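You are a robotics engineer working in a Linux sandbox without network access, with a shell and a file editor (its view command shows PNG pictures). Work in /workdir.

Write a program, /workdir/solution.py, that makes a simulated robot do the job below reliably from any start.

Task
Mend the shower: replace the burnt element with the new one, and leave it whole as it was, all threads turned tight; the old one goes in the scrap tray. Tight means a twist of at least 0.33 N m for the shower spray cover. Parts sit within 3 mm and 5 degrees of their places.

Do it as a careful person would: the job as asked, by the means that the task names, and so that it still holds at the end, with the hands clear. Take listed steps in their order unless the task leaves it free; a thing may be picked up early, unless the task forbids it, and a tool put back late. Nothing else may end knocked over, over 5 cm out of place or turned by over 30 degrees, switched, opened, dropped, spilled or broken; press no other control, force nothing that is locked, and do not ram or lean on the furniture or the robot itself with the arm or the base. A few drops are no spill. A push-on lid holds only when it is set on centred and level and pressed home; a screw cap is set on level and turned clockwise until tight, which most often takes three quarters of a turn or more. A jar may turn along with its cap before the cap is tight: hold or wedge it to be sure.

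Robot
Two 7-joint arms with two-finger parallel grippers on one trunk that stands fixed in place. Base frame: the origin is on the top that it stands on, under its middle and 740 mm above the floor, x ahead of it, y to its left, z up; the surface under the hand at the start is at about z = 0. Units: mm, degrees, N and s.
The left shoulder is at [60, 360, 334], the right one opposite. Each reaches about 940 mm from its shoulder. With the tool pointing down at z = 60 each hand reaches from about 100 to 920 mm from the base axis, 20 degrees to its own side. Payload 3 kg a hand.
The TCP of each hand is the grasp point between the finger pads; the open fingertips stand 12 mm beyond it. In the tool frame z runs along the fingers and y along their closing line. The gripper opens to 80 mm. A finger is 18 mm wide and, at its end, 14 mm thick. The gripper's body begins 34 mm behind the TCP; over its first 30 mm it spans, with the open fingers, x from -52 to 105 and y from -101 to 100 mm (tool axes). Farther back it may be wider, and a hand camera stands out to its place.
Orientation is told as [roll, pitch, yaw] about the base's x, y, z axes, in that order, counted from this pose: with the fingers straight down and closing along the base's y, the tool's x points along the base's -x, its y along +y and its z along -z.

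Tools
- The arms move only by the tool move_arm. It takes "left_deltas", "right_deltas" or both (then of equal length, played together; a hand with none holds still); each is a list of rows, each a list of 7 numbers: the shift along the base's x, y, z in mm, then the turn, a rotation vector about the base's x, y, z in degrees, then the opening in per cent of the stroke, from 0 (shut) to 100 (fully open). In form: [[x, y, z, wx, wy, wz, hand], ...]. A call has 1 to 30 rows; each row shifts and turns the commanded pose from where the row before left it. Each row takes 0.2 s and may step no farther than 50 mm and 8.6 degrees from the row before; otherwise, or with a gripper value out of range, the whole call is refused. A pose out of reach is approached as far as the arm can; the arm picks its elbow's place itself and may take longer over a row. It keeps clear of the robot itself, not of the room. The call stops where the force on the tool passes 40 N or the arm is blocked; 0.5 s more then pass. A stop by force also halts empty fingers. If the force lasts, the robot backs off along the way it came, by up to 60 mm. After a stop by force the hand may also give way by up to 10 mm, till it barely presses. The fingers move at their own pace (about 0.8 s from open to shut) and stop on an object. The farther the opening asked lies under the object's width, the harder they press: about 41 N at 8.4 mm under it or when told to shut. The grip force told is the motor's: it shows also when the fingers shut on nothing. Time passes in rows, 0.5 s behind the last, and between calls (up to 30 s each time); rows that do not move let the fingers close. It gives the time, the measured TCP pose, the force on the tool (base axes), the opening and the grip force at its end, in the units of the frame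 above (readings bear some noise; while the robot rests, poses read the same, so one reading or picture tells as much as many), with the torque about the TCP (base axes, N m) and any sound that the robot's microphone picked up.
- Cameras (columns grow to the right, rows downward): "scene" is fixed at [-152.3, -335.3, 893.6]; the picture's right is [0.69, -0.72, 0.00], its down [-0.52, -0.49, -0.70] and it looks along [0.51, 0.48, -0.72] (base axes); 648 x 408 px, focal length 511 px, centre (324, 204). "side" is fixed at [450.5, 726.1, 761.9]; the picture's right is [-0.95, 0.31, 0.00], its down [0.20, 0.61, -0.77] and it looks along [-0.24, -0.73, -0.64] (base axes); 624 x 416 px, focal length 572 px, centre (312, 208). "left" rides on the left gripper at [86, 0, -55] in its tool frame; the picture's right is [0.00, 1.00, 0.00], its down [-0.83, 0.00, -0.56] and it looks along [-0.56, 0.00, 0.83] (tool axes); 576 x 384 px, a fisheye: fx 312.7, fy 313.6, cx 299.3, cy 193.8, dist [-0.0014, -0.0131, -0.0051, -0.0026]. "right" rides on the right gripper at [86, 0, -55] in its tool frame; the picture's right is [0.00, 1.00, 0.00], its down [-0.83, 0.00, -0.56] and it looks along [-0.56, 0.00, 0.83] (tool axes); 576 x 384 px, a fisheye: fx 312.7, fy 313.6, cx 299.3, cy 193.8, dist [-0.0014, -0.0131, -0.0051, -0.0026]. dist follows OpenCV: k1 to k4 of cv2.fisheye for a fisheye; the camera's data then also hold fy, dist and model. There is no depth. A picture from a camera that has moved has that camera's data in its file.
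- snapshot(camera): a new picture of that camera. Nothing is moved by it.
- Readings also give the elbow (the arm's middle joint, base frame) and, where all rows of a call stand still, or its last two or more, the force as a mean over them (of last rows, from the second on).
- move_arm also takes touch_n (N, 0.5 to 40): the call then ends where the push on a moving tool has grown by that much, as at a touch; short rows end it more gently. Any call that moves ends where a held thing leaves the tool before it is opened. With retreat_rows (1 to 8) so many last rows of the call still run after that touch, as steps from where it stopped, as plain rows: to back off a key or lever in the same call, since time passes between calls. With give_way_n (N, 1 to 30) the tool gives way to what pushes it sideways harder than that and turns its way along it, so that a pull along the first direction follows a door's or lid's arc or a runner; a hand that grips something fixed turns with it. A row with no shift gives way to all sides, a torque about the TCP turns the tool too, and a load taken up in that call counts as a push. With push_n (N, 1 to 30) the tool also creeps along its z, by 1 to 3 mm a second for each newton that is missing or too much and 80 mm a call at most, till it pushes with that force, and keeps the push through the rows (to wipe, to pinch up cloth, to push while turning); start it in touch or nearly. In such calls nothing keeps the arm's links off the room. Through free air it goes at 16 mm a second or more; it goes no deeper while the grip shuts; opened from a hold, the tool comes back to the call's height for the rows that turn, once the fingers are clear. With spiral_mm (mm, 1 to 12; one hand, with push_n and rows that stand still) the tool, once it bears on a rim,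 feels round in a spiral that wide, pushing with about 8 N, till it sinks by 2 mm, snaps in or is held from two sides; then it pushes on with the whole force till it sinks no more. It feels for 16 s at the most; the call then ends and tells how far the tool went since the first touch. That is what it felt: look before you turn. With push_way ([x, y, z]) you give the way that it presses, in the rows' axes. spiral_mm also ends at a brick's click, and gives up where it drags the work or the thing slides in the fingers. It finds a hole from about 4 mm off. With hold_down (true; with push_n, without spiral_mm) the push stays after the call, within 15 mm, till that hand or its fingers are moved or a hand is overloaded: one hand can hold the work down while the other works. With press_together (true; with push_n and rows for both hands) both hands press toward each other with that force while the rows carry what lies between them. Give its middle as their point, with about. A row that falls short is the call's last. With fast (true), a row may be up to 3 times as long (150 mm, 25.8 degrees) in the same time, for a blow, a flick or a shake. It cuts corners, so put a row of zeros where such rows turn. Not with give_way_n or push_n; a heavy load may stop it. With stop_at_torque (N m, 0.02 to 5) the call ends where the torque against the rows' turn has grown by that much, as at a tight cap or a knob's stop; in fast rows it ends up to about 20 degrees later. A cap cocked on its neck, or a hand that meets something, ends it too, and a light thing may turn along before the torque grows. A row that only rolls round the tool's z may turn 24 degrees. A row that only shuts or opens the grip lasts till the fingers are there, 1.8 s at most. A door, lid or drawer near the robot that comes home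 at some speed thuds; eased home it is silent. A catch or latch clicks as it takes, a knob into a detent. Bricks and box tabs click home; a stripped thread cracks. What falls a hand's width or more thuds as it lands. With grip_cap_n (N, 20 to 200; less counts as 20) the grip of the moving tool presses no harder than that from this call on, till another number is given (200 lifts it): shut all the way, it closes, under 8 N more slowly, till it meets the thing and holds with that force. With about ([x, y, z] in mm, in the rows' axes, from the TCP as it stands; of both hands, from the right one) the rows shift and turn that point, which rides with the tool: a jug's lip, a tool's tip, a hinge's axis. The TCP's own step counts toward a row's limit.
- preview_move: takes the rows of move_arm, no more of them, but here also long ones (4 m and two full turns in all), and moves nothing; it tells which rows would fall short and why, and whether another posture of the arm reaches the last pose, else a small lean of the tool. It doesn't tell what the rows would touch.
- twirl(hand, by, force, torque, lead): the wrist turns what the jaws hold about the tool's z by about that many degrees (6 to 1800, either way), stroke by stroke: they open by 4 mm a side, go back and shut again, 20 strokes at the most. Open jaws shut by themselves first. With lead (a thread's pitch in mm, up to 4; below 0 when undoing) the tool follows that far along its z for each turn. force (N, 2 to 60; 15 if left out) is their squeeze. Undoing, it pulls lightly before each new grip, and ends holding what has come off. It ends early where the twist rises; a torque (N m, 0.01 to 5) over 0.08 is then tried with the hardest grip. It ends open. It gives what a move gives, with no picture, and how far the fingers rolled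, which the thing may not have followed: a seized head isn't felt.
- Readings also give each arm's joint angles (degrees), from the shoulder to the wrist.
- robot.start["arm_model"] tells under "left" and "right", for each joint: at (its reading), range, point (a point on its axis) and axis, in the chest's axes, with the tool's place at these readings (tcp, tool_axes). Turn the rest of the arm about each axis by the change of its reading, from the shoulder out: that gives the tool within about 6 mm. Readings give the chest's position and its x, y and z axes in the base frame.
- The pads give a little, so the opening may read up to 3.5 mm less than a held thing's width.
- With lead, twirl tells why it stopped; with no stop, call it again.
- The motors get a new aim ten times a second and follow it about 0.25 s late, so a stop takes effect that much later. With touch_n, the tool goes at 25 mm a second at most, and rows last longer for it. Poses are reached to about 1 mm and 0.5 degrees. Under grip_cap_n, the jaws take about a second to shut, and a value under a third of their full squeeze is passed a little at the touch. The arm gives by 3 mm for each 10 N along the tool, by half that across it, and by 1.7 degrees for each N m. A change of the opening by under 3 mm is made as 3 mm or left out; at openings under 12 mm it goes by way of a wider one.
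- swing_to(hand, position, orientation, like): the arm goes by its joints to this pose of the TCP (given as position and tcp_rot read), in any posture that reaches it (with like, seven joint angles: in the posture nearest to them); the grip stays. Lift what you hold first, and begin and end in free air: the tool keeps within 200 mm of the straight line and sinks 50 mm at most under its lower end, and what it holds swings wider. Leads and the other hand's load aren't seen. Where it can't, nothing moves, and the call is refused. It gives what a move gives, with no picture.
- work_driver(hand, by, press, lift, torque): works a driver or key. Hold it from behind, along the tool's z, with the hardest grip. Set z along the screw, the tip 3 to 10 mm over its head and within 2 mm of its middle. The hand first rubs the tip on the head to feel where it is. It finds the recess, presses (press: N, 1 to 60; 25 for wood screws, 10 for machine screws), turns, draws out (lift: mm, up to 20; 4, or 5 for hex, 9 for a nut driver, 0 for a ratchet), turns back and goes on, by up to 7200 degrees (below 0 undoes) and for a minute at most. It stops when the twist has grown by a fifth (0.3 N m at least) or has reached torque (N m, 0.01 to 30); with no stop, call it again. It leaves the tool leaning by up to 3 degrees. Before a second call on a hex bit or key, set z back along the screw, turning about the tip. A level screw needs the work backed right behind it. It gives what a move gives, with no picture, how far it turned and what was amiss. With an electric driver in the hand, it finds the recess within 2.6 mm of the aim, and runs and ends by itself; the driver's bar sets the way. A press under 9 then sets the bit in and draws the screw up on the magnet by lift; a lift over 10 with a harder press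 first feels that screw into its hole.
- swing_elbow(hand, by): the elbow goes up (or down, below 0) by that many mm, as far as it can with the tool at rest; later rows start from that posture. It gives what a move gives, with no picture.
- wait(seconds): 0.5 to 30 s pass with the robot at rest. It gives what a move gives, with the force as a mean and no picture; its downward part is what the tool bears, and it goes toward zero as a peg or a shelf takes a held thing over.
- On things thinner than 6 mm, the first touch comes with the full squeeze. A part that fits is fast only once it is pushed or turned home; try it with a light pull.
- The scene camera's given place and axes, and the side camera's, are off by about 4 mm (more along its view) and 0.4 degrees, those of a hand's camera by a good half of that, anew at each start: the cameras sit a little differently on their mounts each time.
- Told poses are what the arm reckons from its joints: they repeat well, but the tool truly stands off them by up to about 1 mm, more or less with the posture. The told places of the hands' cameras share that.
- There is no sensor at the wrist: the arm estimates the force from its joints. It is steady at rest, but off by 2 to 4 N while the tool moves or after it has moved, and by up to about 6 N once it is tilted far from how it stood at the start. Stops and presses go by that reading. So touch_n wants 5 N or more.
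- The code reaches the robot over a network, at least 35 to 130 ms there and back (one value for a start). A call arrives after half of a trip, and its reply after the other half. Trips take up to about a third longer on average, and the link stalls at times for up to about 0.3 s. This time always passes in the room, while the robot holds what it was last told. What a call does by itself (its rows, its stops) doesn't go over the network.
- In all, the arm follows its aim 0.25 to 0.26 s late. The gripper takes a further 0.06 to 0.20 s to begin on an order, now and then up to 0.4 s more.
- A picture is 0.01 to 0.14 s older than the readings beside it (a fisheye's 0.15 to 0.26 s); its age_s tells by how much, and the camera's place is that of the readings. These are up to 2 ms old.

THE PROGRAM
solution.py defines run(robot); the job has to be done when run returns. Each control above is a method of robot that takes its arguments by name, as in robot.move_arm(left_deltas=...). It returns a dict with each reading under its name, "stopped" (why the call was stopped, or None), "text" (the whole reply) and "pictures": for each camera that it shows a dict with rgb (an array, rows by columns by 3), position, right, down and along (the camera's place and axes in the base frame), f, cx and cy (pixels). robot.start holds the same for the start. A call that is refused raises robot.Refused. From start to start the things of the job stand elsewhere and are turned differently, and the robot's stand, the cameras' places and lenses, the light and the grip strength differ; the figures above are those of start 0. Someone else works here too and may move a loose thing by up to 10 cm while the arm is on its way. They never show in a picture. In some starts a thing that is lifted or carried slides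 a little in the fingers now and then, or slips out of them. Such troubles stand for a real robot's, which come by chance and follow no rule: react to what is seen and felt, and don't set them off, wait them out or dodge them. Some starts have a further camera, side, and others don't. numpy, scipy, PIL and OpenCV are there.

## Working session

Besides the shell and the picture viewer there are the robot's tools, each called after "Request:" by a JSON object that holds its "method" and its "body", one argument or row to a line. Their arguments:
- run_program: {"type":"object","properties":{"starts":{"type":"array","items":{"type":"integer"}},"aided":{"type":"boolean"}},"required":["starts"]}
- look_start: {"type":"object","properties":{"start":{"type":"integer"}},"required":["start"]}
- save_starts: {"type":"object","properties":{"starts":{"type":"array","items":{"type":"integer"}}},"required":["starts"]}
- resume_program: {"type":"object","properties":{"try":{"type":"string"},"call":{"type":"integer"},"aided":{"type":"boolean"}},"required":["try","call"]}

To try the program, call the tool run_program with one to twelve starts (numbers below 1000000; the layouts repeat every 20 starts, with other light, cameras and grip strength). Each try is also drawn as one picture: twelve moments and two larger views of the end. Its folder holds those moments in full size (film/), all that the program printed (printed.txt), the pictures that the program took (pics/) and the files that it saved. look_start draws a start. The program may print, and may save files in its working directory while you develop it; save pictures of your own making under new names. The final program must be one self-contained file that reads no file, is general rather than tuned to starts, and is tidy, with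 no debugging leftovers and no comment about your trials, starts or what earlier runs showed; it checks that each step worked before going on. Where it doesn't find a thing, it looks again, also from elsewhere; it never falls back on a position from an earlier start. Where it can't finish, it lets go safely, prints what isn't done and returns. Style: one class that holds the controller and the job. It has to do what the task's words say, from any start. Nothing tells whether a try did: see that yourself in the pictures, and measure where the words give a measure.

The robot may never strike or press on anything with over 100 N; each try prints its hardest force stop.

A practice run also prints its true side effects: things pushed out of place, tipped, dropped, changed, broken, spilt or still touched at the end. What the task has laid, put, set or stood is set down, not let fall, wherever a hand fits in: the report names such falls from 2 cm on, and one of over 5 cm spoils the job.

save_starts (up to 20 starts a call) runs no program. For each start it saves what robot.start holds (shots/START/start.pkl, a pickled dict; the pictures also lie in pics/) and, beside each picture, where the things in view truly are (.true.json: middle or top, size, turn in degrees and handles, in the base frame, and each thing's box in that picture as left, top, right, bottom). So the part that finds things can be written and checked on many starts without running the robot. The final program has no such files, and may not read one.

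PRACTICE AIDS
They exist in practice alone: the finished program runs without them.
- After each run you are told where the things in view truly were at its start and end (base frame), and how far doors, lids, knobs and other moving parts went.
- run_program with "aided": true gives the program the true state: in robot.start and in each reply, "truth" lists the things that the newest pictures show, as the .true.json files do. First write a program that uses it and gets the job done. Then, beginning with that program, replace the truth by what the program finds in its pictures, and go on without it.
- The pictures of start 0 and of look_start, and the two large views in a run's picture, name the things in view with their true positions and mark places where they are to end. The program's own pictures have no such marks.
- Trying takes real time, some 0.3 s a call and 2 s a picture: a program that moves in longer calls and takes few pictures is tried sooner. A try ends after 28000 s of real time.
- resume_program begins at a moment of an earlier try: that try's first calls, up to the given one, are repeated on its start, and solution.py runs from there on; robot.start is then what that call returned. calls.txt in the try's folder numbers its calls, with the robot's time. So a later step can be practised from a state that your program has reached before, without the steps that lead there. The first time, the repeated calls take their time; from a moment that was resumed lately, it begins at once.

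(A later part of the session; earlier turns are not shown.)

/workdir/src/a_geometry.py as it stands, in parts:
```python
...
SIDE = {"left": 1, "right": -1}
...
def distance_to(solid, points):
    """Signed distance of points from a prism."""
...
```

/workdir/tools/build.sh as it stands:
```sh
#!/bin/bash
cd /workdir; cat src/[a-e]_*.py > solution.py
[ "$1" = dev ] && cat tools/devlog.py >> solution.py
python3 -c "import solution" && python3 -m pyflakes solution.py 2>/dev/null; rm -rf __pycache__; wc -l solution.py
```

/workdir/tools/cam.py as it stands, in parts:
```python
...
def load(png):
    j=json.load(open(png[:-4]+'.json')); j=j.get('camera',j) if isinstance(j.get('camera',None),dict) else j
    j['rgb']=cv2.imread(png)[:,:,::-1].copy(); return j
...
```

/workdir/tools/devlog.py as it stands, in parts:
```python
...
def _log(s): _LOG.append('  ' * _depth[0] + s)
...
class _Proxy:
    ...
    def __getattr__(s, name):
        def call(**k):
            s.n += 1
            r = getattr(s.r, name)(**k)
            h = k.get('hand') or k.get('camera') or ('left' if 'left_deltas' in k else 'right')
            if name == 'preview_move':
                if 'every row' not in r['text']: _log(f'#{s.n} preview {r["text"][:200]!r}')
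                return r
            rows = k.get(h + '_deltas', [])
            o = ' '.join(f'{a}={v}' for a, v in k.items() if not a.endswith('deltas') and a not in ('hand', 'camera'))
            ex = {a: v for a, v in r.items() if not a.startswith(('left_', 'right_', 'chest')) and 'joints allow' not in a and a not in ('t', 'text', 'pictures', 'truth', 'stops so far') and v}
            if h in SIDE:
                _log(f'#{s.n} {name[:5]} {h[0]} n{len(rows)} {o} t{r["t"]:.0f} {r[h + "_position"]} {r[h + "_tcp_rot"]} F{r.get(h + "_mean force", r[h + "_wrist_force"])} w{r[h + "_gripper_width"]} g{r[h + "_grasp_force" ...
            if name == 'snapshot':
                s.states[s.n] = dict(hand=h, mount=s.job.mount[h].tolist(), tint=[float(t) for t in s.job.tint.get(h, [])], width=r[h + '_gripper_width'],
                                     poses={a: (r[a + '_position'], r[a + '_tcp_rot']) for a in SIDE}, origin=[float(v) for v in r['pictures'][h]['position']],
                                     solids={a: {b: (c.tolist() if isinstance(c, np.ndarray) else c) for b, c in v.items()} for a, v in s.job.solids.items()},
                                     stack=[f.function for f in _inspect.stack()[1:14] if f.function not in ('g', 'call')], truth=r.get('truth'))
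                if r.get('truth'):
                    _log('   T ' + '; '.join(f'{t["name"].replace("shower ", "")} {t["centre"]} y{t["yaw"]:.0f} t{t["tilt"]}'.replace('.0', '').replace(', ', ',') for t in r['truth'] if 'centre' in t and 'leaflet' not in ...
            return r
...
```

```bash
cd /workdir; cat src/d_control.py
```

```text
class ShowerRepair:
    """The controller of both arms, what is known of the table, and the job."""

    def __init__(self, robot):
        self.robot = robot
        self.reading = robot.start
        chest = np.array(robot.start["chest position"], float)
        self.shoulder = {hand: chest + robot.start["arm_model"][hand]["point"][1] for hand in SIDE}
        self.aim = {hand: self.pose(hand) for hand in SIDE}
        self.opening = dict.fromkeys(SIDE, 80)
        self.load = dict.fromkeys(SIDE)
        self.tint = {}
        self.mount = {hand: np.zeros(6) for hand in SIDE}
        self.solids = {hand: column(self.shoulder[hand] - [15, 0, 0], 100, 400) for hand in SIDE}
        self.solids["trunk"] = column(chest, 50, 900)
        self.overview = []
        self.fitter = self.helper = self.axis = None
        self.places, self.yaws = {}, {}

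    # Readings

    def pose(self, hand):
        rotation = Rotation.from_euler("xyz", self.reading[f"{hand}_tcp_rot"], degrees=True)
        return np.array(self.reading[f"{hand}_position"], float), rotation.as_matrix() @ DOWN

    def force(self, hand):
        return np.array(self.reading.get(f"{hand}_mean force", self.reading[f"{hand}_wrist_force"]), float)

    def width(self, hand):
        return self.reading[f"{hand}_gripper_width"]

    def heard(self, sound):
        return sound in str(self.reading.get("heard", ""))

    def look(self, hand):
        self.move(hand, rest=1)
        self.reading = self.robot.snapshot(camera=hand)
        picture = self.reading["pictures"][hand]
        if hand not in self.tint:
            self.tint[hand] = [np.median(tint[60:300, 40:-40]) for tint in tints(picture["rgb"])[1:]]
        view = dict(origin=np.array(picture["position"], float), dist=picture["dist"], hand=hand,
                    axes=np.array([picture[way] for way in ("right", "down", "along")], float),
                    focal=np.array([picture["f"], picture["fy"]]), centre=np.array([picture["cx"], picture["cy"]]) - 0.5,
                    **materials(picture["rgb"], self.tint[hand]))
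        view = corrected(view, self.mount[hand])
        view["seen"] = past_the_hand(view, *self.pose(hand), self.width(hand))
        return view

    def unhidden(self, view, but=None):
        """The view less what the tall or pale things of the scene may fill."""
        return without(view, [solid for name, solid in self.solids.items() if name not in (but, "plate", "rest", "tray", "element")])

    # What an arm can reach, and what it would touch

    def wrist(self, hand, position, axes):
        """The wrist's distance and bearing from the shoulder, and the last joint's angle with the elbow up."""
        flange = position - 207 * axes[:, 2] - self.shoulder[hand]
        outward = heading(bearing(flange))
        reach = np.linalg.norm(flange - 88 * unit(outward - (outward @ axes[:, 2]) * axes[:, 2]))
        roll = SIDE[hand] * (yaw_and_lean(axes)[0] - bearing(flange))
        return reach, bearing(flange), ROLL_MIDDLE + wrap(roll - ROLL_MIDDLE)

    def easy_yaw(self, hand, position):
        """The yaw that leaves the last joint in the middle of its range."""
        return bearing(at(position, 0) - self.shoulder[hand]) + SIDE[hand] * ROLL_MIDDLE

    def strain(self, hand, position, axes):
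        """Under 1 where the arm takes a pose with its elbow up; the less, the easier."""
        reach, _, roll = self.wrist(hand, position, axes)
        return max((300 - reach) / 65, (reach - 600) / 90, (abs(roll - ROLL_MIDDLE) - 90) / (ROLL_SPAN - 105), 0)

    def gaps(self, points, poses, but=()):
        """For each pose, the least distance of these tool points from the things of the scene."""
        positions, axes = (np.array(part) for part in zip(*poses))
        placed = positions[:, None] + points @ axes.transpose(0, 2, 1)
        return np.min([distance_to(solid, placed).min(1) for name, solid in self.solids.items() if name not in but], 0)

    def clearance(self, hand, poses, width=None, but=()):
        """For each pose, the room round the hand and its load, and the room under its body."""
        fingers, body = hand_points(self.width(hand) if width is None else width)
        points = np.concatenate([fingers, body] + ([] if self.load[hand] is None else [self.load[hand]]))
        floor = [position[2] + (body @ axes[2]).min() for position, axes in poses]
        return np.minimum(self.gaps(points, poses, but), floor)

    def waypoints(self, hand, start, goal, step=45):
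        """Poses from start to goal on an arc round the shoulder, turning the way that the last joint allows."""
        (yaw, lean), (goal_yaw, goal_lean) = yaw_and_lean(start[1]), yaw_and_lean(goal[1])
        spin = wrap(goal_yaw - yaw)
        if abs(spin) > 5:
            (_, way, roll), (_, goal_way, goal_roll) = self.wrist(hand, *start), self.wrist(hand, *goal)
            roll += 360 * round((self.reading[f"{hand}_joint angles"][6] - roll) / 360)
            spin += 360 * round((SIDE[hand] * (goal_roll - roll) + wrap(goal_way - way) - spin) / 360)
        first, last = (np.array([apart(p, self.shoulder[hand]), bearing(p - self.shoulder[hand]), p[2]]) for p in (start[0], goal[0]))
        length = np.linalg.norm((last - first) * [1, np.radians(max(first[0], last[0])), 1])
        count = max(1, int(np.ceil(max(length / step, (abs(spin) + np.linalg.norm(goal_lean - lean)) / 8))))
        poses = []
        for share in np.linspace(0, 1, count + 1):
            radius, angle, height = first + share * (last - first)
            poses.append((at(self.shoulder[hand] + radius * heading(angle), height),
                          attitude(yaw + share * spin, lean + share * (goal_lean - lean))))
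        return poses

    def rows(self, hand, poses):
        return [[*(p1 - p0).tolist(), *Rotation.from_matrix(r1 @ r0.T).as_rotvec(degrees=True).tolist(), self.opening[hand] / 0.8]
                for (p0, r0), (p1, r1) in zip(poses, poses[1:])]

    def route(self, hand, goal):
        """Straight up, across no higher than is needed, and straight down."""
        start = self.pose(hand)
        for height in max(start[0][2], goal[0][2]) + np.arange(0, 330, 15):
            across = (at(start[0], height), start[1]), (at(goal[0], height), goal[1])
            if self.clearance(hand, self.waypoints(hand, *across, 25), but=(*SIDE, "trunk")).min() > 14:
                break
        return [start, *across, goal]

    def in_reach(self, hand, goal, *further):
        stops = self.route(hand, goal) + list(further)
        across = self.waypoints(hand, *stops[1:3])
        across = [across[i] for i in np.linspace(0, len(across) - 1, min(len(across), 20)).round().astype(int)]
        rows = self.rows(hand, [stops[0], *across, *stops[3:]])
        try:
            return "every row is in reach" in self.robot.preview_move(**{f"{hand}_deltas": rows})["text"]
        except self.robot.Refused:
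            return False

    # Moving

    def move(self, hand, position=None, axes=None, opening=None, step=45, rest=0, **options):
        """Take the aim to a pose; tells whether the move ran to its end."""
        start = self.aim[hand]
        self.aim[hand] = (start[0] if position is None else position, start[1] if axes is None else axes)
        self.opening[hand] = self.opening[hand] if opening is None else opening
        rows = self.rows(hand, self.waypoints(hand, start, self.aim[hand], step) + [self.aim[hand]] * rest)
        for first in range(0, len(rows), 30):
            self.reading = self.robot.move_arm(**{f"{hand}_deltas": rows[first:first + 30]}, **options)
            if self.reading["stopped"] or "out of reach" in self.reading["text"]:
                self.aim[hand] = self.pose(hand)
                return False
        return True

    def shift(self, hand, by, **options):
        return self.move(hand, self.aim[hand][0] + by, **options)

    def settle(self, hand):
        """In free air, take out what the arm stands off its aim."""
        goal = self.aim[hand]
        for _ in range(3):
            if np.linalg.norm(self.pose(hand)[0] - goal[0]) < 0.35:
                break
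            self.aim[hand] = self.pose(hand)
            self.move(hand, *goal, rest=1)
        self.aim[hand] = goal

    def travel(self, hand, goal):
        start, *stops = self.route(hand, goal)
        self.aim[hand] = start
        for stop in stops:
            far = np.linalg.norm(stop[0] - self.aim[hand][0]) > 0.5 or not np.allclose(stop[1], self.aim[hand][1], atol=0.005)
            if far and not self.move(hand, *stop):
                self.check_load(hand)
                raise RuntimeError(f"the {hand} hand was stopped on its way")
        self.check_load(hand)

    def go_to_first(self, hand, goals):
        """Travel to the first of these poses that is in reach; gives its index."""
        for index, goal in enumerate(goals[:25]):
            if self.in_reach(hand, goal):
                self.travel(hand, goal)
                return index
        raise RuntimeError(f"the {hand} hand can't get where it is needed")

    def stand_by(self, hand):
        """Wait high up on the hand's own side."""
        place = self.shoulder[hand] + [340, SIDE[hand] * 200, 60]
        self.travel(hand, (place, attitude(SIDE[hand] * -10)))

    def look_at(self, hand, target, distance, slant=0, yaw=None, but=()):
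        """A view of target from about that far, that many degrees off the vertical."""
        yaw = yaw_and_lean(self.pose(hand)[1])[0] if yaw is None else yaw
        poses, costs = [], []
        for farther, turned, below in itertools.product((1, 1.15, 1.35, 1.6, 2), range(-180, 180, 20), (20, 8, -4)):
            eye = target + farther * distance * slanted(yaw + turned + 180, 90 - slant)
            pitch = CAMERA_SLANT - slant - below
            axes = attitude(yaw + turned, pitch * heading(yaw + turned + 90))
            strain = self.strain(hand, eye - axes @ CAMERA, axes)
            if strain < 1:
                poses.append((eye - axes @ CAMERA, axes))
                costs.append(2 * farther + abs(turned) / 90 + abs(pitch) / 40 + strain)
        clear = self.clearance(hand, poses, but=but) > 18 if poses else []
        self.go_to_first(hand, [poses[i] for i in np.argsort(costs) if clear[i]])
        return self.look(hand)

    # Gripping and pressing

    def grip(self, hand, width, strength=200):
        """Shut the jaws; tells whether they hold something of this width."""
        self.move(hand, opening=0, rest=2, grip_cap_n=strength)
        return abs(self.width(hand) - width) < 3.5

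    def let_go(self, hand, opening):
        self.load[hand] = None
        self.move(hand, opening=opening, rest=1)

    def check_load(self, hand):
        if self.load[hand] is not None and self.width(hand) < 12:
            self.load[hand] = None
            raise RuntimeError(f"the {hand} hand lost its load")

    def approach(self, hand, position):
        """Go on slowly, ready to stop at a touch; tells whether the way was free."""
        return any(self.move(hand, position, step=4, touch_n=9) for _ in range(2))

    def press(self, hand, lowest, limit):
        """Go down in small steps, yielding sideways, to a push of limit or a snap; gives the push and whether it snapped."""
        self.move(hand, rest=2)
        idle, push = self.force(hand), np.zeros(3)
        while push[2] < limit and self.pose(hand)[0][2] > lowest and self.aim[hand][0][2] > lowest - 15:
            sideways = 0.15 * push[:2] * (push[2] > 3)
            ended = self.shift(hand, at(sideways, -1.5), rest=2)
            push = self.force(hand) - idle
            if self.heard("snap"):
                return push[2], True
            if not ended:
                self.check_load(hand)
                return limit, False
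        return push[2], False

    def relax(self, hand):
        """Take the push off by aiming at where the hand is."""
        self.move(hand, self.pose(hand)[0], rest=1)

    def touch_down(self, hand, height):
        """Lower the tool to a light touch that is expected at this height; gives the height, or None if there was none."""
        place = self.aim[hand][0]
        if place[2] > height + 4:
            self.approach(hand, at(place, height + 4))
        self.check_load(hand)
        push, _ = self.press(hand, height - 10, 5)
        touched = self.pose(hand)[0][2]
        self.relax(hand)
        return touched if push >= 5 else None
```

```bash
cd /workdir; cat src/e_job.py
```

```text
    # Getting to know the table

    def survey(self):
        """Look down with both hands till the shower is found; note what stands round it."""
        for x, y, z in ((220, 175, 440), (330, 260, 500), (200, 300, 480)):
            for hand in sorted(SIDE, key=lambda h: SIDE[h] * self.pose(h)[0][1]):
                axes = attitude(0, (0, 28, 0))
                self.opening[hand] = 0
                self.travel(hand, (np.array([x, SIDE[hand] * y, z]) - axes @ CAMERA, axes))
            self.overview += [self.look(hand) for hand in SIDE]
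            self.axis = find_shower(self.overview)
            if self.axis is not None:
                break
        else:
            raise RuntimeError("the shower was not found")
        self.fitter = max(SIDE, key=lambda hand: apart(self.axis, self.shoulder[hand]) - 100 * SIDE[hand] * 0.6)
        self.helper, = set(SIDE) - {self.fitter}
        self.note_shower(PARTS["cover"]["top"])
        self.note_surroundings()

    def note_shower(self, top):
        covered = top > PARTS["strainer"]["top"]
        self.solids.update(body=column(self.axis, 51, top - 17 if covered else RIM_TOP), stack=column(self.axis, 30, top))

    def note_surroundings(self):
        leaflet = find_leaflet(self.overview)
        if leaflet:
            self.solids["leaflet"] = leaflet
        self.solids.update(find_cradle(self.overview, self.axis))
        views = [self.unhidden(view) for view in self.overview]
        self.note_tray(views)
        rest = find_board(views, "wood", (25, 50), 14, [self.solids["plate"]])
        if rest:
            self.solids["rest"] = block(*rest, (25, 50), 20)

    def note_tray(self, views):
        tray = find_board(views, "red", (50, 60), 28)
        if tray:
            self.solids["tray"] = block(*tray, (50, 60), 30, rounding=10, wall=4)
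        return tray is not None

    def calibrate(self, hand):
        """See the cover's holes from several sides: gives the camera's true mount and the shower's axis."""
        top = at(self.axis, PARTS["cover"]["top"])
        middle = self.easy_yaw(hand, top)
        views = [view for view in self.overview if view["hand"] == hand]
        sightings = [(view, spray_holes(view, top)) for view in views]
        close = 0
        for turned in (-110, 0, 110, 55, -55):
            view = self.look_at(hand, top, 135, slant=30, yaw=middle + SIDE[hand] * turned)
            sightings.append((view, spray_holes(view, top)))
            close += sightings[-1][1] is not None
            if close >= 3:
                error, axis, worst = fit_mount([pair for pair in sightings if pair[1] is not None], top[2])
                if worst < 6:
                    break
        else:
            raise RuntimeError("the cover's holes could not be measured")
        self.mount[hand], self.axis = error, axis
        self.overview = [corrected(view, error) if view["hand"] == hand else view for view in self.overview]
        self.note_shower(top[2])

    def prepare(self):
        self.survey()
        self.stand_by(self.fitter)
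        self.calibrate(self.helper)
        self.note_surroundings()
        self.locate_element(self.helper, loose_things([self.unhidden(view) for view in self.overview], "pale", 13, 14))
        self.stand_by(self.helper)
        self.calibrate(self.fitter)
        self.note_surroundings()

    def searching(self, hand, near, name, radius, height, but):
        """Places where a lost thing may be, from ever wider views."""
        centre = at(self.axis, 0)
        stations = [(at(near, 0), 300)] if near is not None else []
        stations += [(centre + offset, 400) for offset in ([-40, -170, 0], [-40, 170, 0], [130, -300, 0], [130, 300, 0])]
        for target, distance in stations:
            try:
                view = self.look_at(hand, target, distance)
            except RuntimeError:
                continue
            yield from loose_things([self.unhidden(view, but)], name, radius, height)

    def locate_element(self, hand, guesses=()):
        """The middle of the new element's body and the way its pins point."""
        near = self.places.get("element")
        guesses = list(guesses) if near is None else [near]
        self.solids.pop("element", None)
        for guess in itertools.chain(guesses, self.searching(hand, near, "pale", 13, 14, None)):
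            try:
                views = [self.unhidden(self.look_at(hand, at(guess, ELEMENT_RADIUS), 200))]
                found = find_lying(views, "pale", guess, reach=100)
                if found:
                    views.append(self.unhidden(self.look_at(hand, found[0], 170, slant=25)))
                    found = find_lying(views, "pale", found[0])
            except RuntimeError:
                continue
            if found:
                self.places["element"] = found[0]
                self.solids["element"] = column(found[0], 27, 2 * found[0][2])
                return found
        raise RuntimeError("the new element was not found")

    def locate_part(self, name):
        """Where a part stands on the table."""
        hand, part, near = self.fitter, PARTS[name], self.places[name]
        height, radius = part["rings"][-1][0] * 0.7, part["rings"][-2][1]
        for guess in itertools.chain([near], self.searching(hand, near, part["look"], radius, height, name)):
            try:
                view = self.look_at(hand, at(guess, part["height"]), 150, slant=20, yaw=self.yaws[name])
            except RuntimeError:
                continue
            place = find_standing(self.unhidden(view, name), part, guess)
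            if place is not None:
                self.note_part(name, place)
                return place
        raise RuntimeError(f"the {name} was not found")

    def note_part(self, name, place):
        self.places[name] = place
        self.solids[name] = column(place, max(28, PARTS[name]["rings"][0][1]), PARTS[name]["height"])

    def free_places(self, hand):
        """Bare places on the table within the hand's easy reach, with the room round each."""
        grid = plan_grid(*WORK_AREA, 10)
        bare = ring_mean(in_any(self.overview, "table", raised(grid, 0)), 10, 0, 80)[::2, ::2] > 0.93
        places = raised(grid[::2, ::2][bare], 1)
        radius = np.linalg.norm(places[:, :2] - self.shoulder[hand][:2], axis=1)
        places = places[(radius > 340) & (radius < 640) & (places[:, 0] > 150)]
        return places, np.min([distance_to(solid, places) for solid in self.solids.values()], 0)

    # The round parts

    def grip_height(self, name, on_table=False):
        return PARTS[name]["height" if on_table else "top"] - PARTS[name]["depth"]

    def take_up(self, name):
        """Note that the fitter holds this part from above."""
        part = PARTS[name]
        radius = max(28, part["rings"][0][1]) if "rings" in part else ELEMENT_RADIUS
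        self.load[self.fitter] = circle((part["height"] - part["depth"]) * UP, UP, radius, 12)
        self.solids.pop(name, None)

    def over_shower(self, height, yaw=None, offset=(0, 0, 0)):
        """Bring the fitter's tool, or a point beside it, exactly onto the shower's axis."""
        hand = self.fitter
        middle = self.easy_yaw(hand, self.axis)
        axes = attitude(middle if yaw is None else middle + np.clip(wrap(yaw - middle), -145, 145))
        self.travel(hand, (at(self.axis - (axes @ offset)[:2], height), axes))
        self.settle(hand)

    def grip_on_shower(self, name, yaw=None, higher=0):
        hand, height = self.fitter, self.grip_height(name) + higher
        self.opening[hand] = min(80, PARTS[name]["width"] + 26)
        self.over_shower(height + 30, yaw)
        if not self.approach(hand, at(self.axis, height)):
            raise RuntimeError(f"something is in the way of the {name}")
        self.settle(hand)
        if not self.grip(hand, PARTS[name]["width"]):
            self.let_go(hand, 80)
            raise RuntimeError(f"the {name} was not gripped")

    def twirl(self, **options):
        hand = self.fitter
        self.reading = self.robot.twirl(hand=hand, **options)
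        self.aim[hand] = self.pose(hand)
        self.opening[hand] = 0 if self.reading[f"{hand}_grasp_force"] > 5 else self.width(hand)

    def unscrew_cover(self):
        hand = self.fitter
        self.grip_on_shower("cover")
        for _ in range(3):
            self.twirl(by=-1500, force=40, lead=-2)
            if self.opening[hand] == 0:
                break
        else:
            raise RuntimeError("the cover does not come off")
        self.grip(hand, PARTS["cover"]["width"])

    def lift_off(self, name, below):
        """Draw the gripped part straight up, clear of what stays in the shower."""
        hand = self.fitter
        self.take_up(name)
        self.note_shower(below)
        self.shift(hand, 12 * UP, step=3)
        self.move(hand, at(self.aim[hand][0], below + self.grip_height(name, on_table=True) + 16), step=12)
        self.check_load(hand)

    def park(self, name):
        """Stand the held part on a free place of the table."""
        hand, height = self.fitter, self.grip_height(name, on_table=True)
        places, room = self.free_places(hand)
        others = [apart_from for apart_from in (self.places.get("element"),) if apart_from is not None]
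        costs = [apart(place, self.axis) + 4 * max(0, 135 - gap) + 4 * sum(max(0, 210 - apart(place, other)) for other in others)
                 for place, gap in zip(places, room)]
        goals = [(at(places[i], height + 25), attitude(self.easy_yaw(hand, places[i]))) for i in np.argsort(costs)[:40]]
        clear = self.clearance(hand, [(place - 25 * UP, axes) for place, axes in goals], 80) > 15
        taken_at = yaw_and_lean(self.aim[hand][1])[0]
        self.go_to_first(hand, [goal for goal, good in zip(goals, clear) if good])
        if self.touch_down(hand, height) is None:
            raise RuntimeError(f"the {name} did not meet the table")
        self.let_go(hand, 80)
        self.note_part(name, self.pose(hand)[0][:2])
        self.yaws[name] = yaw_and_lean(self.aim[hand][1])[0]
        self.yaws[name, "shower"] = taken_at
        self.shift(hand, 40 * UP)

    def take_off(self, name, below):
        if name == "cover":
            self.unscrew_cover()
        else:
            self.grip_on_shower(name)
        self.lift_off(name, below)
        self.park(name)

    def pick_part(self, name):
        """Take a part from the table, centred by a first grip at right angles; gives how far the hand is turned."""
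        hand, part, height = self.fitter, PARTS[name], self.grip_height(name, on_table=True)
        self.move(hand, opening=80)
        for _ in range(6):
            place = at(self.locate_part(name), height)
            options = []
            for turned, across in itertools.product(range(-180, 180, 15), (90, -90, 55, -55, 0)):
                yaw = self.yaws[name] + turned
                if max(self.strain(hand, place, attitude(yaw + a)) for a in (0, across)) < 1.5:
                    room = self.clearance(hand, [(place, attitude(yaw + a)) for a in (0, across)], 80, but=[name]).min()
                    options.append((abs(turned) / 30 + (90 - abs(across)) / 8 + 2 * max(0, 10 - room), yaw, across))
            if not options:
                raise RuntimeError(f"the {name} is out of reach")
            _, yaw, across = min(options)
            self.travel(hand, (place + 30 * UP, attitude(yaw + across)))
            self.settle(hand)
            if self.approach(hand, place):
                seen = find_standing(self.look(hand), part, place)
                if seen is not None and apart(seen, place) < 6 and self.grip(hand, part["width"]):
                    self.let_go(hand, 80)
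                    self.shift(hand, 25 * UP)
                    self.travel(hand, (place + 25 * UP, attitude(yaw)))
                    self.settle(hand)
                    if self.approach(hand, place):
                        self.settle(hand)
                        if self.grip(hand, part["width"]):
                            self.take_up(name)
                            return yaw - self.yaws[name]
            self.let_go(hand, 80)
            self.shift(hand, 40 * UP)
        raise RuntimeError(f"the {name} could not be picked up")

    def feel_top(self, name):
        """How far the part in the shower stands over its right height, felt with the shut fingertips."""
        hand, height = self.fitter, PARTS[name]["top"] + 12
        self.move(hand, at(self.aim[hand][0], height + 22))
        self.move(hand, at(self.axis, height + 22), opening=0, rest=3)
        touched = self.touch_down(hand, height)
        self.shift(hand, 20 * UP)
        return -np.inf if touched is None else touched - height

    def lower_in(self, name, push):
        """Lower the held part to its seat and press it home; tells whether it seems to be there."""
        hand, height = self.fitter, self.grip_height(name)
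        self.approach(hand, at(self.aim[hand][0], height + 12))
        self.check_load(hand)
        _, snapped = self.press(hand, height - 8, 6)
        low = self.pose(hand)[0][2] < height + 3.5
        if low and push and not snapped:
            _, snapped = self.press(hand, height - 8, push)
        self.relax(hand)
        return snapped or low

    def put_back(self, name, below, push=0):
        hand = self.fitter
        yaw = self.yaws[name, "shower"] + self.pick_part(name)
        self.over_shower(below + self.grip_height(name, on_table=True) + 8, yaw)
        for attempt in range(4):
            self.lower_in(name, push)
            self.let_go(hand, 80)
            self.note_shower(PARTS[name]["top"])
            excess = self.feel_top(name)
            if abs(excess) < 2:
                return
            if excess < 0:
                break
            self.grip_on_shower(name, yaw + 90 * ((attempt + 1) % 2), higher=excess)
        raise RuntimeError(f"the {name} does not go into its place")

    def screw_on_cover(self):
        hand, part = self.fitter, PARTS["cover"]
        self.pick_part("cover")
        self.over_shower(PARTS["strainer"]["top"] + self.grip_height("cover", on_table=True) + 8)
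        self.approach(hand, at(self.aim[hand][0], self.grip_height("cover") + 17))
        self.press(hand, self.grip_height("cover"), 6)
        self.relax(hand)
        self.load[hand] = None
        self.note_shower(part["top"])
        for _ in range(3):
            self.twirl(by=1500, force=25, lead=2, torque=TIGHT)
            if "torque asked for" in self.reading["text"]:
                break
        self.let_go(hand, 80)
        self.shift(hand, 40 * UP)
        top = at(self.axis, part["top"])
        seen = spray_holes(self.look_at(hand, top, 135, slant=30), top)
        if seen is None or np.abs(seen - top).max() > 1.5:
            raise RuntimeError("the cover is not screwed home")

    # The elements

    def lay_down(self, place, floor):
        """Lay the element that the fitter holds by its head onto a surface, leaning it over first."""
        hand, length = self.fitter, self.grip_height("element", on_table=True)
        poses, costs = [], []
        for yaw, pitch in itertools.product(range(0, 360, 15), (40, 25, 10)):
            axes = attitude(yaw, -pitch * heading(yaw + 90))
            low = max(length * np.cos(np.radians(pitch)) + 6 * np.sin(np.radians(pitch)),
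                      (length - PIN_LENGTH) * np.cos(np.radians(pitch)) + ELEMENT_RADIUS * np.sin(np.radians(pitch)))
            position = at(place - 25 * axes[:, 2], floor + low)
            poses.append((position, axes))
            costs.append(3 * self.strain(hand, position, axes) - pitch / 20)
        costs = costs + 0.3 * np.maximum(0, 20 - self.clearance(hand, poses, 45))
        poses = [poses[i] for i in np.argsort(costs)]
        return poses[self.go_to_first(hand, [(position + 45 * UP, axes) for position, axes in poses])][0][2]

    def scrap_old_element(self):
        hand = self.fitter
        self.grip_on_shower("element")
        self.lift_off("element", RIM_TOP)
        for _ in range(5):
            tray = self.solids["tray"]["centre"]
            height = self.lay_down(at(tray, 0), TRAY_FLOOR)
            self.look(hand)
            if self.touch_down(hand, height) is not None:
                break
        self.let_go(hand, 45)
        self.shift(hand, -40 * self.aim[hand][1][:, 2])
        self.look_at(hand, at(tray, 0), 200)

    def socket_yaw(self):
        """The direction of the line through the empty socket's two holes."""
        hand, socket = self.fitter, at(self.axis, SOCKET_TOP)
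        for turned in (0, 80, -80):
            view = self.look_at(hand, socket, 130, slant=20, yaw=self.easy_yaw(hand, socket) + turned)
            middle, yaw, strength = find_pair(view, -view["light"], socket, np.eye(3), 4)
            if strength > 0.08 and np.linalg.norm(middle) < 2.5:
                return yaw
        raise RuntimeError("the socket's holes were not found")

    def element_grips(self, hand, centre, axis, for_passing):
        """Grips of the lying element as (pose, opening, width), the roomiest first."""
        normal = unit(UP - axis[2] * axis)
        square = np.column_stack([axis, np.cross(-normal, axis), -normal])
        if for_passing:
            kinds = itertools.product([0], [10.5], (0, 10, -10, 20, -20), (0, 15))
        else:
            kinds = itertools.product((0, 180, 90, -90, 25, -25, 155, -155), (0, 9, -9), range(-36, 37, 12), range(-36, 37, 12))
        groups = {}
        for spin, along, roll, pitch in kinds:
            endways = abs(spin) == 90
            if endways and along:
                continue
            axes = square @ turn((roll, 0, 0)) @ turn((0, -pitch, 0)) @ turn((0, 0, spin))
            position = centre + (PIN_LENGTH / 2 if endways else along) * axis - 4.5 * axes[:, 2]
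            strain = self.strain(hand, position, axes)
            if strain < 1:
                cost = np.hypot(roll, pitch) / 8 + abs(along) / 9 + 3 * endways + 4 * (spin % 90 != 0) + 3 * strain
                for opening in (62,) if endways else (50,) if spin % 90 else (42, 33):
                    groups.setdefault((opening, 46 if endways else 22), []).append((position, axes, cost + (opening == 33)))
        grips = []
        for (opening, width), group in groups.items():
            fingers, body = hand_points(opening)
            poses = [(position + max(0, 2.5 - position[2] - (fingers @ axes[2]).min()) * UP, axes) for position, axes, _ in group]
            backed = [(position - 25 * axes[:, 2], axes) for position, axes in poses]
            tips = np.minimum(self.gaps(fingers, poses, ["element"]), self.gaps(fingers, backed, ["element"]))
            room = np.minimum(self.gaps(body, poses, ["element"]), self.gaps(body, backed, ["element"]))
            for pose, (position, axes, cost), tip, gap in zip(poses, group, tips, room):
                gap, lifted = min(gap, pose[0][2] + (body @ axes[2]).min()), pose[0][2] - position[2]
                if lifted < 5 and tip > (3 if for_passing else -1.5) and gap > (9 if for_passing else 4):
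                    grips.append((cost + lifted + 1.5 * max(0, 6 - tip) + 0.6 * max(0, 18 - gap), pose, opening, width))
        return [grip[1:] for grip in sorted(grips, key=lambda grip: grip[0])]

    def choose_grip(self, hand, centre, axis, for_passing):
        for pose, opening, width in self.element_grips(hand, centre, axis, for_passing)[:15]:
            if self.in_reach(hand, (pose[0] - 28 * pose[1][:, 2], pose[1]), pose):
                return pose, opening, width
        return None

    def grip_element(self, hand, centre, axis, grip):
        """Carry out a grip of the lying element; gives its middle and axis in the tool's frame, or None."""
        (position, axes), opening, width = grip
        self.opening[hand] = opening
        self.travel(hand, (position - 28 * axes[:, 2], axes))
        self.settle(hand)
        seen = find_lying([self.unhidden(self.look(hand))], "pale", centre, reach=8)
        if self.approach(hand, position):
            self.settle(hand)
            self.look(hand)
            if self.grip(hand, width):
                held = axes.T @ (centre - position) * [1, 0, 1], axes.T @ axis
                self.solids.pop("element")
                self.load[hand] = cylinder(*held, ELEMENT_RADIUS, ELEMENT_BODY + 2 * PIN_LENGTH)[::4]
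                self.shift(hand, -28 * axes[:, 2], step=8)
                self.check_load(hand)
                return held
        self.let_go(hand, opening)
        self.move(hand, position - 28 * axes[:, 2])
        return None

    def move_element(self, hand, centre, axis, grip):
        """Lay the element where the helper can take it the right way round."""
        (position, axes), opening, _ = grip
        if self.grip_element(hand, centre, axis, grip) is None:
            return
        places, room = self.free_places(self.helper)
        options = []
        for place, gap in zip(places, room):
            for turned in (-90, -45, 0, 45, 90) if gap > 60 else ():
                spin = turn((self.easy_yaw(self.helper, place) + turned + 180 - bearing(axis)) * UP)
                pose = at(place, centre[2]) + spin @ (position - centre), spin @ axes
                strain = self.strain(hand, *pose) + self.strain(self.helper, at(place, 16), attitude(bearing(spin @ axis) + 180))
                options.append((apart(place, centre) + 4 * max(0, 130 - gap) + 300 * strain + abs(turned), place, pose))
        options = sorted(options, key=lambda option: option[0])[:40]
        clear = self.clearance(hand, [pose for *_, pose in options], opening) > 5
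        options = [option for option, good in zip(options, clear) if good]
        _, place, pose = options[self.go_to_first(hand, [(p + 25 * UP, r) for *_, (p, r) in options])]
        self.touch_down(hand, pose[0][2])
        self.let_go(hand, opening)
        self.places["element"] = place
        self.shift(hand, -35 * pose[1][:, 2])

    def fetch_element(self):
        """The helper picks up the new element, pins toward its camera; gives how it lies in the tool's frame."""
        self.stand_by(self.fitter)
        for _ in range(7):
            centre, axis = self.locate_element(self.helper)
            grip = self.choose_grip(self.helper, centre, axis, True)
            if grip:
                held = self.grip_element(self.helper, centre, axis, grip)
                if held:
                    return held
                continue
            grip = self.choose_grip(self.helper, centre, axis, False)
            if grip:
                self.move_element(self.helper, centre, axis, grip)
                continue
            self.stand_by(self.helper)
            centre, axis = self.locate_element(self.fitter)
            grip = self.choose_grip(self.fitter, centre, axis, False)
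            if not grip:
                break
            self.move_element(self.fitter, centre, axis, grip)
            self.stand_by(self.fitter)
        raise RuntimeError("the new element could not be picked up")

    def pass_element(self, held):
        """The fitter takes the element by its head, crosswise to the helper's jaws."""
        helper, fitter, side = self.helper, self.fitter, SIDE[self.helper]
        taking = attitude(0, (side * 45, 0, 0))
        pins = taking[:, 2]
        tool_y, axis = np.array([0.0, 1, 0]), unit(held[1] * [1, 0, 1])
        giving = np.column_stack([pins, side * heading(0), np.cross(pins, side * heading(0))])
        giving = giving @ np.column_stack([axis, tool_y, np.cross(axis, tool_y)]).T
        options = []
        for x, y, z in itertools.product((420, 380, 340), (0, 70, -70), (220, 260, 300)):
            centre = np.array([x, y, z], float)
            poses = (centre - giving @ held[0], giving), (centre - (ELEMENT_BODY / 2 - PARTS["element"]["depth"]) * pins, taking)
            rolled = [(poses[1][0], taking @ turn(roll * UP)) for roll in range(0, 360, 45)]
            if min(self.clearance(helper, poses[:1]).min(), self.clearance(fitter, rolled).min()) > 30:
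                options.append((z + abs(y) + 2 * max(0, 140 - apart(centre, self.axis)), poses))
        options = [poses for _, poses in sorted(options, key=lambda option: option[0])]
        _, (position, _) = options[self.go_to_first(helper, [poses[0] for poses in options])]
        self.settle(helper)
        self.opening[fitter] = 44
        self.travel(fitter, (position - 90 * pins, taking))
        self.move(fitter, position - 30 * pins)
        self.settle(fitter)
        self.check_load(helper)
        self.look(helper)
        if not (self.approach(fitter, position) and self.grip(fitter, PARTS["element"]["width"])):
            raise RuntimeError("the element could not be passed over")
        self.take_up("element")
        self.let_go(helper, 80)
        self.shift(helper, -30 * giving[:, 2])
        self.shift(helper, 20 * pins)

    def measure_pins(self):
        """Roll the element before the helper's camera: gives its pins' middle and direction in the fitter's frame."""
        fitter, (position, start) = self.fitter, self.aim[self.fitter]
        middle = (self.grip_height("element", on_table=True) - PIN_LENGTH / 2) * UP
        rows, seen, directions = [], [], []
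        for roll in (0, 90, 180):
            self.move(fitter, position, start @ turn(SIDE[fitter] * roll * UP))
            view = self.look(self.helper)
            self.check_load(fitter)
            tool, axes = self.pose(fitter)
            place, direction, strength = find_pair(view, view["brass"], tool + axes @ middle, axes, 10)
            rows.append(np.hstack([np.eye(2), (axes.T @ start)[:2, :2]]))
            seen.append(place)
            directions.append(direction)
        fit, misses, *_ = np.linalg.lstsq(np.vstack(rows), np.concatenate(seen), rcond=None)
        return at(fit[:2], 0), directions[0] + np.mean(wrap(np.array(directions) - directions[0], 180))

    def plug_in_element(self, holes):
        hand = self.fitter
        self.pass_element(self.fetch_element())
        offset, direction = self.measure_pins()
        self.shift(self.helper, -60 * self.aim[self.helper][1][:, 2])
        self.stand_by(self.helper)
        middle = self.easy_yaw(hand, self.axis)
        yaw = middle + wrap(holes + direction - middle, 180)
        self.over_shower(RIM_TOP + self.grip_height("element", on_table=True) + 8, yaw, offset)
        self.look(hand)
        if not self.lower_in("element", 34):
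            raise RuntimeError("the element's pins did not find the socket")
        self.let_go(hand, 50)
        self.note_shower(PARTS["element"]["top"])
        if abs(self.feel_top("element")) > 2:
            raise RuntimeError("the new element is not home")

    # The job

    def withdraw(self):
        for hand in SIDE:
            self.stand_by(hand)

    def mend(self):
        top = {name: part["top"] for name, part in PARTS.items()}
        self.prepare()
        self.take_off("cover", top["strainer"])
        self.take_off("strainer", top["chamber"])
        self.take_off("chamber", top["element"])
        self.scrap_old_element()
        self.plug_in_element(self.socket_yaw())
        self.put_back("chamber", top["element"], push=36)
        self.put_back("strainer", top["chamber"])
        self.screw_on_cover()
        self.withdraw()


def run(robot):
    ShowerRepair(robot).mend()
```

```bash
cd /workdir; tools/build.sh dev; ls runs | tail -15
```

```text
1340 solution.py
015_start1
016_start1
017_start1
018_start1
019_start7
020_start0
020_start1
020_start2
020_start3
020_start4
020_start5
020_start6
020_start7
020_start8
020_start9
```

Request:
{"method": "run_program", "body": {
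  "starts": [1],
  "aided": true
}}

```text
start 1: the program ran to its end; ended at 0 s after 0 calls; force stops 0; side effects: none; picture: runs/021_start1/film.png
truly, at the start (base frame, mm): new element middle [304.0, -244.0, 12.0], turned -52.0 degrees; shower spray cover middle [275.0, 0.0, 121.0], turned -90.0 degrees; scrap top [260.0, 185.0, 4.0], turned -90.0 degrees; electric shower leaflet middle [604.0, 23.0, 133.0], turned -91.0 degrees; scrap tray middle [260.0, 185.0, 15.0], turned -90.0 degrees
truly, at the end (base frame, mm): new element middle [304.0, -244.0, 12.0], turned -52.0 degrees; shower spray cover middle [275.0, 0.0, 121.0], turned -90.0 degrees; scrap top [260.0, 185.0, 4.0], turned -90.0 degrees; electric shower leaflet middle [604.0, 23.0, 133.0], turned -91.0 degrees; scrap tray middle [260.0, 185.0, 15.0], turned -90.0 degrees
FAILED ValueError: zero-size array to reduction operation minimum which has no identity call 0
```

```bash
cd /workdir; cat runs/021_start1/log.txt; python3 -c "
import pickle
s=pickle.load(open('shots/1/start.pkl','rb'))
print(s.keys()); print(s['arm_model']['left'])"
```

```text
mend()
  prepare()
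    survey()
      !! ValueError: zero-size array to reduction operation minimum which has no identity
    !! ValueError: zero-size array to reduction operation minimum which has no identity
  !! ValueError: zero-size array to reduction operation minimum which has no identity
Traceback (most recent call last):
  File "solution.py", line 1336, in run
    try: job.mend()
         ~~~~~~~~^^
  File "solution.py", line 1292, in g
    try: r = f(*a, **k)
             ~^^^^^^^^^
  File "solution.py", line 1258, in mend
    self.prepare()
    ~~~~~~~~~~~~^^
  File "solution.py", line 1292, in g
    try: r = f(*a, **k)
             ~^^^^^^^^^
  File "solution.py", line 795, in prepare
    self.survey()
    ~~~~~~~~~~~^^
  File "solution.py", line 1292, in g
    try: r = f(*a, **k)
             ~^^^^^^^^^
  File "solution.py", line 740, in survey
    self.travel(hand, (np.array([x, SIDE[hand] * y, z]) - axes @ CAMERA, axes))
    ~~~~~~~~~~~^^^^^^^^^^^^^^^^^^^^^^^^^^^^^^^^^^^^^^^^^^^^^^^^^^^^^^^^^^^^^^^^
  File "solution.py", line 644, in travel
    start, *stops = self.route(hand, goal)
                    ~~~~~~~~~~^^^^^^^^^^^^
  File "solution.py", line 601, in route
    if self.clearance(hand, self.waypoints(hand, *across, 25), but=(*SIDE, "trunk")).min() > 14:
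       ~~~~~~~~~~~~~~^^^^^^^^^^^^^^^^^^^^^^^^^^^^^^^^^^^^^^^^^^^^^^^^^^^^^^^^^^^^^^^
  File "solution.py", line 572, in clearance
    return np.minimum(self.gaps(points, poses, but), floor)
                      ~~~~~~~~~^^^^^^^^^^^^^^^^^^^^
  File "solution.py", line 565, in gaps
    return np.min([distance_to(solid, placed).min(1) for name, solid in self.solids.items() if name not in but], 0)
           ~~~~~~^^^^^^^^^^^^^^^^^^^^^^^^^^^^^^^^^^^^^^^^^^^^^^^^^^^^^^^^^^^^^^^^^^^^^^^^^^^^^^^^^^^^^^^^^^^^^^^^^^
ValueError: zero-size array to reduction operation minimum which has no identity

dict_keys(['stopped', 'text', 't', 'left_position', 'left_tcp_rot', 'left_wrist_force', 'left_ft_torque', 'left_gripper_width', 'left_grasp_force', 'left_joint angles', 'left_elbow', 'right_position', 'right_tcp_rot', 'right_wrist_force', 'right_ft_torque', 'right_gripper_width', 'right_grasp_force', 'right_joint angles', 'right_elbow', 'chest position', 'chest axes', 'pictures', 'arm_model'])
{'at': [5.95, -14.42, 6.22, 133.03, 1.76, 61.31, 11.06], 'range': [[-164.0, 164.0], [-99.0, 99.0], [-164.0, 164.0], [6.0, 174.0], [-164.0, 164.0], [-33.0, 179.0], [-209.0, 119.0]], 'point': [[60.0, 360.0, 0.0], [60.0, 360.0, 0.0], [-18.3, 368.2, 306.1], [59.8, 351.0, 326.5], [428.7, 275.9, 214.6], [428.7, 275.9, 214.6], [515.1, 258.9, 107.6]], 'axis': [[0.0, 0.0, -1.0], [0.1036, 0.9946, 0.0], [0.2477, -0.0258, -0.9685], [0.2073, 0.9779, 0.027], [-0.8609, 0.1693, 0.4798], [0.193, 0.9812, 0.0001], [-0.0003, 0.0, 1.0]], 'slides': [False, False, False, False, False, False, False], 'tcp': [515.1, 258.9, 7.6], 'tool_axes': [[-1.0, 0.0011, -0.0003], [0.0011, 1.0, 0.0], [0.0003, 0.0, -1.0]]}
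```

```bash
cd /workdir; python3 - <<'E'
import re
p='src/d_control.py'; s=open(p).read()
s=s.replace("""        return np.min([distance_to(solid, placed).min(1) for name, solid in self.solids.items() if name not in but], 0)
""","""        gaps = [distance_to(solid, placed).min(1) for name, solid in self.solids.items() if name not in but]
        return np.min([np.full(len(poses), 1000.0), *gaps], 0)
""")
open(p,'w').write(s)
E
tools/build.sh dev
cat > tools/lg.sh <<'E'
#!/bin/bash
# lg.sh run start [from] [to]
f=$(ls -d /workdir/runs/*${1}_start$2)/log.txt
sed -n "${3:-1},${4:-\$}p" $f | cut -c1-${W:-230}
E
chmod +x tools/lg.sh
```

```text
1341 solution.py
```

Request:
{"method": "run_program", "body": {
  "starts": [1],
  "aided": true
}}

```text
start 1: the program ran to its end; ended at 8 s after 6 calls; force stops 0; side effects: none; picture: runs/022_start1/film.png
truly, at the start (base frame, mm): new element middle [304.0, -244.0, 12.0], turned -52.0 degrees; shower spray cover middle [275.0, 0.0, 121.0], turned -90.0 degrees; scrap top [260.0, 185.0, 4.0], turned -90.0 degrees; electric shower leaflet middle [604.0, 23.0, 133.0], turned -91.0 degrees; scrap tray middle [260.0, 185.0, 15.0], turned -90.0 degrees
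truly, at the end (base frame, mm): new element middle [304.0, -244.0, 12.0], turned -52.0 degrees; shower spray cover middle [275.0, 0.0, 121.0], turned -90.0 degrees; scrap top [260.0, 185.0, 4.0], turned -90.0 degrees; scrap tray middle [260.0, 185.0, 15.0], turned -90.0 degrees; electric shower leaflet middle [604.0, 23.0, 133.0], turned -91.0 degrees
FAILED KeyError: 't' call 6
```

```bash
cd /workdir; tools/lg.sh 022 1; cat runs/022_start1/calls.txt; grep -n "snapshot" tools/devlib.py exp/*.py | head
```

```text
mend()
  prepare()
    survey()
      #1 move_ r n7  t2 [269.6,-174.6,420.0] [-0.1,27.7,0.1] F[0.4,0.6,1.6] w0.0 g30.1 J[16,-36,11,137,18,104,24] 
      #2 move_ r n2  t3 [269.7,-174.2,351.1] [-0.1,28.1,0.1] F[-0.1,0.0,2.9] w0.0 g29.7 J[16,-35,13,146,19,94,22] 
      #3 move_ l n1  t4 [515.1,258.9,351.0] [0.0,-0.1,-0.1] F[0.8,-0.5,-0.2] w0.0 g30.8 J[6,-15,6,132,2,63,11] 
      #4 move_ l n7  t6 [269.9,175.1,351.1] [0.1,27.7,0.1] F[-0.5,1.1,1.0] w0.0 g30.6 J[17,-35,12,146,18,94,22] 
      #5 move_ l n2  t8 [270.0,175.1,351.1] [0.1,27.8,0.1] F[-0.76,0.86,1.14] w0.0 g30.7 J[17,-35,12,146,18,94,22] 
      !! KeyError: 't'
    !! KeyError: 't'
  !! KeyError: 't'
Traceback (most recent call last):
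  File "solution.py", line 1337, in run
    try: job.mend()
         ~~~~~~~~^^
  File "solution.py", line 1293, in g
    try: r = f(*a, **k)
             ~^^^^^^^^^
  File "solution.py", line 1259, in mend
    self.prepare()
    ~~~~~~~~~~~~^^
  File "solution.py", line 1293, in g
    try: r = f(*a, **k)
             ~^^^^^^^^^
  File "solution.py", line 796, in prepare
    self.survey()
    ~~~~~~~~~~~^^
  File "solution.py", line 1293, in g
    try: r = f(*a, **k)
             ~^^^^^^^^^
  File "solution.py", line 742, in survey
    self.overview += [self.look(hand) for hand in SIDE]
                      ~~~~~~~~~^^^^^^
  File "solution.py", line 526, in look
    self.reading = self.robot.snapshot(camera=hand)
                   ~~~~~~~~~~~~~~~~~~~^^^^^^^^^^^^^
  File "solution.py", line 1324, in call
    _log(f'#{s.n} {name[:5]} {h[0]} n{len(rows)} {o} t{r["t"]:.0f} {r[h + "_position"]} {r[h + "_tcp_rot"]} F{r.get(h + "_mean force", r[h + "_wrist_force"])} w{r[h + "_gripper_width"]} g{r[h + "_grasp_force"]} J{[round(j) for j i
                                                       ~^^^^^
KeyError: 't'

1 2.0 s move_arm
2 3.1 s move_arm
3 4.5 s move_arm
4 6.5 s move_arm
5 7.5 s move_arm
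6 7.7 s snapshot
tools/devlib.py:49:        l=s.r.snapshot(camera=c); s.shot=l
```

```bash
cd /workdir; python3 - <<'E'
p='src/d_control.py'; s=open(p).read()
s=s.replace("""        self.reading = self.robot.snapshot(camera=hand)
        picture = self.reading["pictures"][hand]
""","""        picture = self.robot.snapshot(camera=hand)["pictures"][hand]
""")
open(p,'w').write(s)
p='tools/devlog.py'; s=open(p).read()
s=s.replace("""            if h in SIDE:
""","""            if name == 'snapshot':
                r0, r = r, dict(s.job.reading, pictures=r['pictures'], truth=r.get('truth')); s.k = getattr(s, 'k', 0) + 1; _log(f'#{s.n} snap {h} pic{s.k}')
            elif h in SIDE:
""")
s=s.replace("s.states[s.n] = dict(hand=h,","s.states[s.n] = dict(pic=s.k, hand=h,")
open(p,'w').write(s)
E
tools/build.sh dev; ls runs/022_start1/pics
```

```text
1342 solution.py
000_left.json
000_left.png
000_right.json
000_right.png
000_scene.json
000_scene.png
000_side.json
000_side.png
007_left.json
007_left.png
```

Request:
{"method": "run_program", "body": {
  "starts": [1],
  "aided": true
}}

```text
start 1: the program ran to its end; ended at 8 s after 6 calls; force stops 0; side effects: none; picture: runs/023_start1/film.png
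truly, at the start (base frame, mm): new element middle [304.0, -244.0, 12.0], turned -52.0 degrees; shower spray cover middle [275.0, 0.0, 121.0], turned -90.0 degrees; scrap top [260.0, 185.0, 4.0], turned -90.0 degrees; electric shower leaflet middle [604.0, 23.0, 133.0], turned -91.0 degrees; scrap tray middle [260.0, 185.0, 15.0], turned -90.0 degrees
truly, at the end (base frame, mm): new element middle [304.0, -244.0, 12.0], turned -52.0 degrees; shower spray cover middle [275.0, 0.0, 121.0], turned -90.0 degrees; scrap top [260.0, 185.0, 4.0], turned -90.0 degrees; scrap tray middle [260.0, 185.0, 15.0], turned -90.0 degrees; electric shower leaflet middle [604.0, 23.0, 133.0], turned -91.0 degrees
FAILED TypeError: unsupported operand type(s) for +: 'function' and 'int' call 6
```

```bash
cd /workdir; python3 - <<'E'
p='tools/devlog.py'; s=open(p).read()
s=s.replace("s.k = getattr(s, 'k', 0) + 1; _log(f'#{s.n} snap {h} pic{s.k}')","_log(f'#{s.n} snap {h}')")
s=s.replace("dict(pic=s.k, hand=h,","dict(hand=h,")
open(p,'w').write(s)
E
tools/build.sh dev
```

```text
1342 solution.py
```

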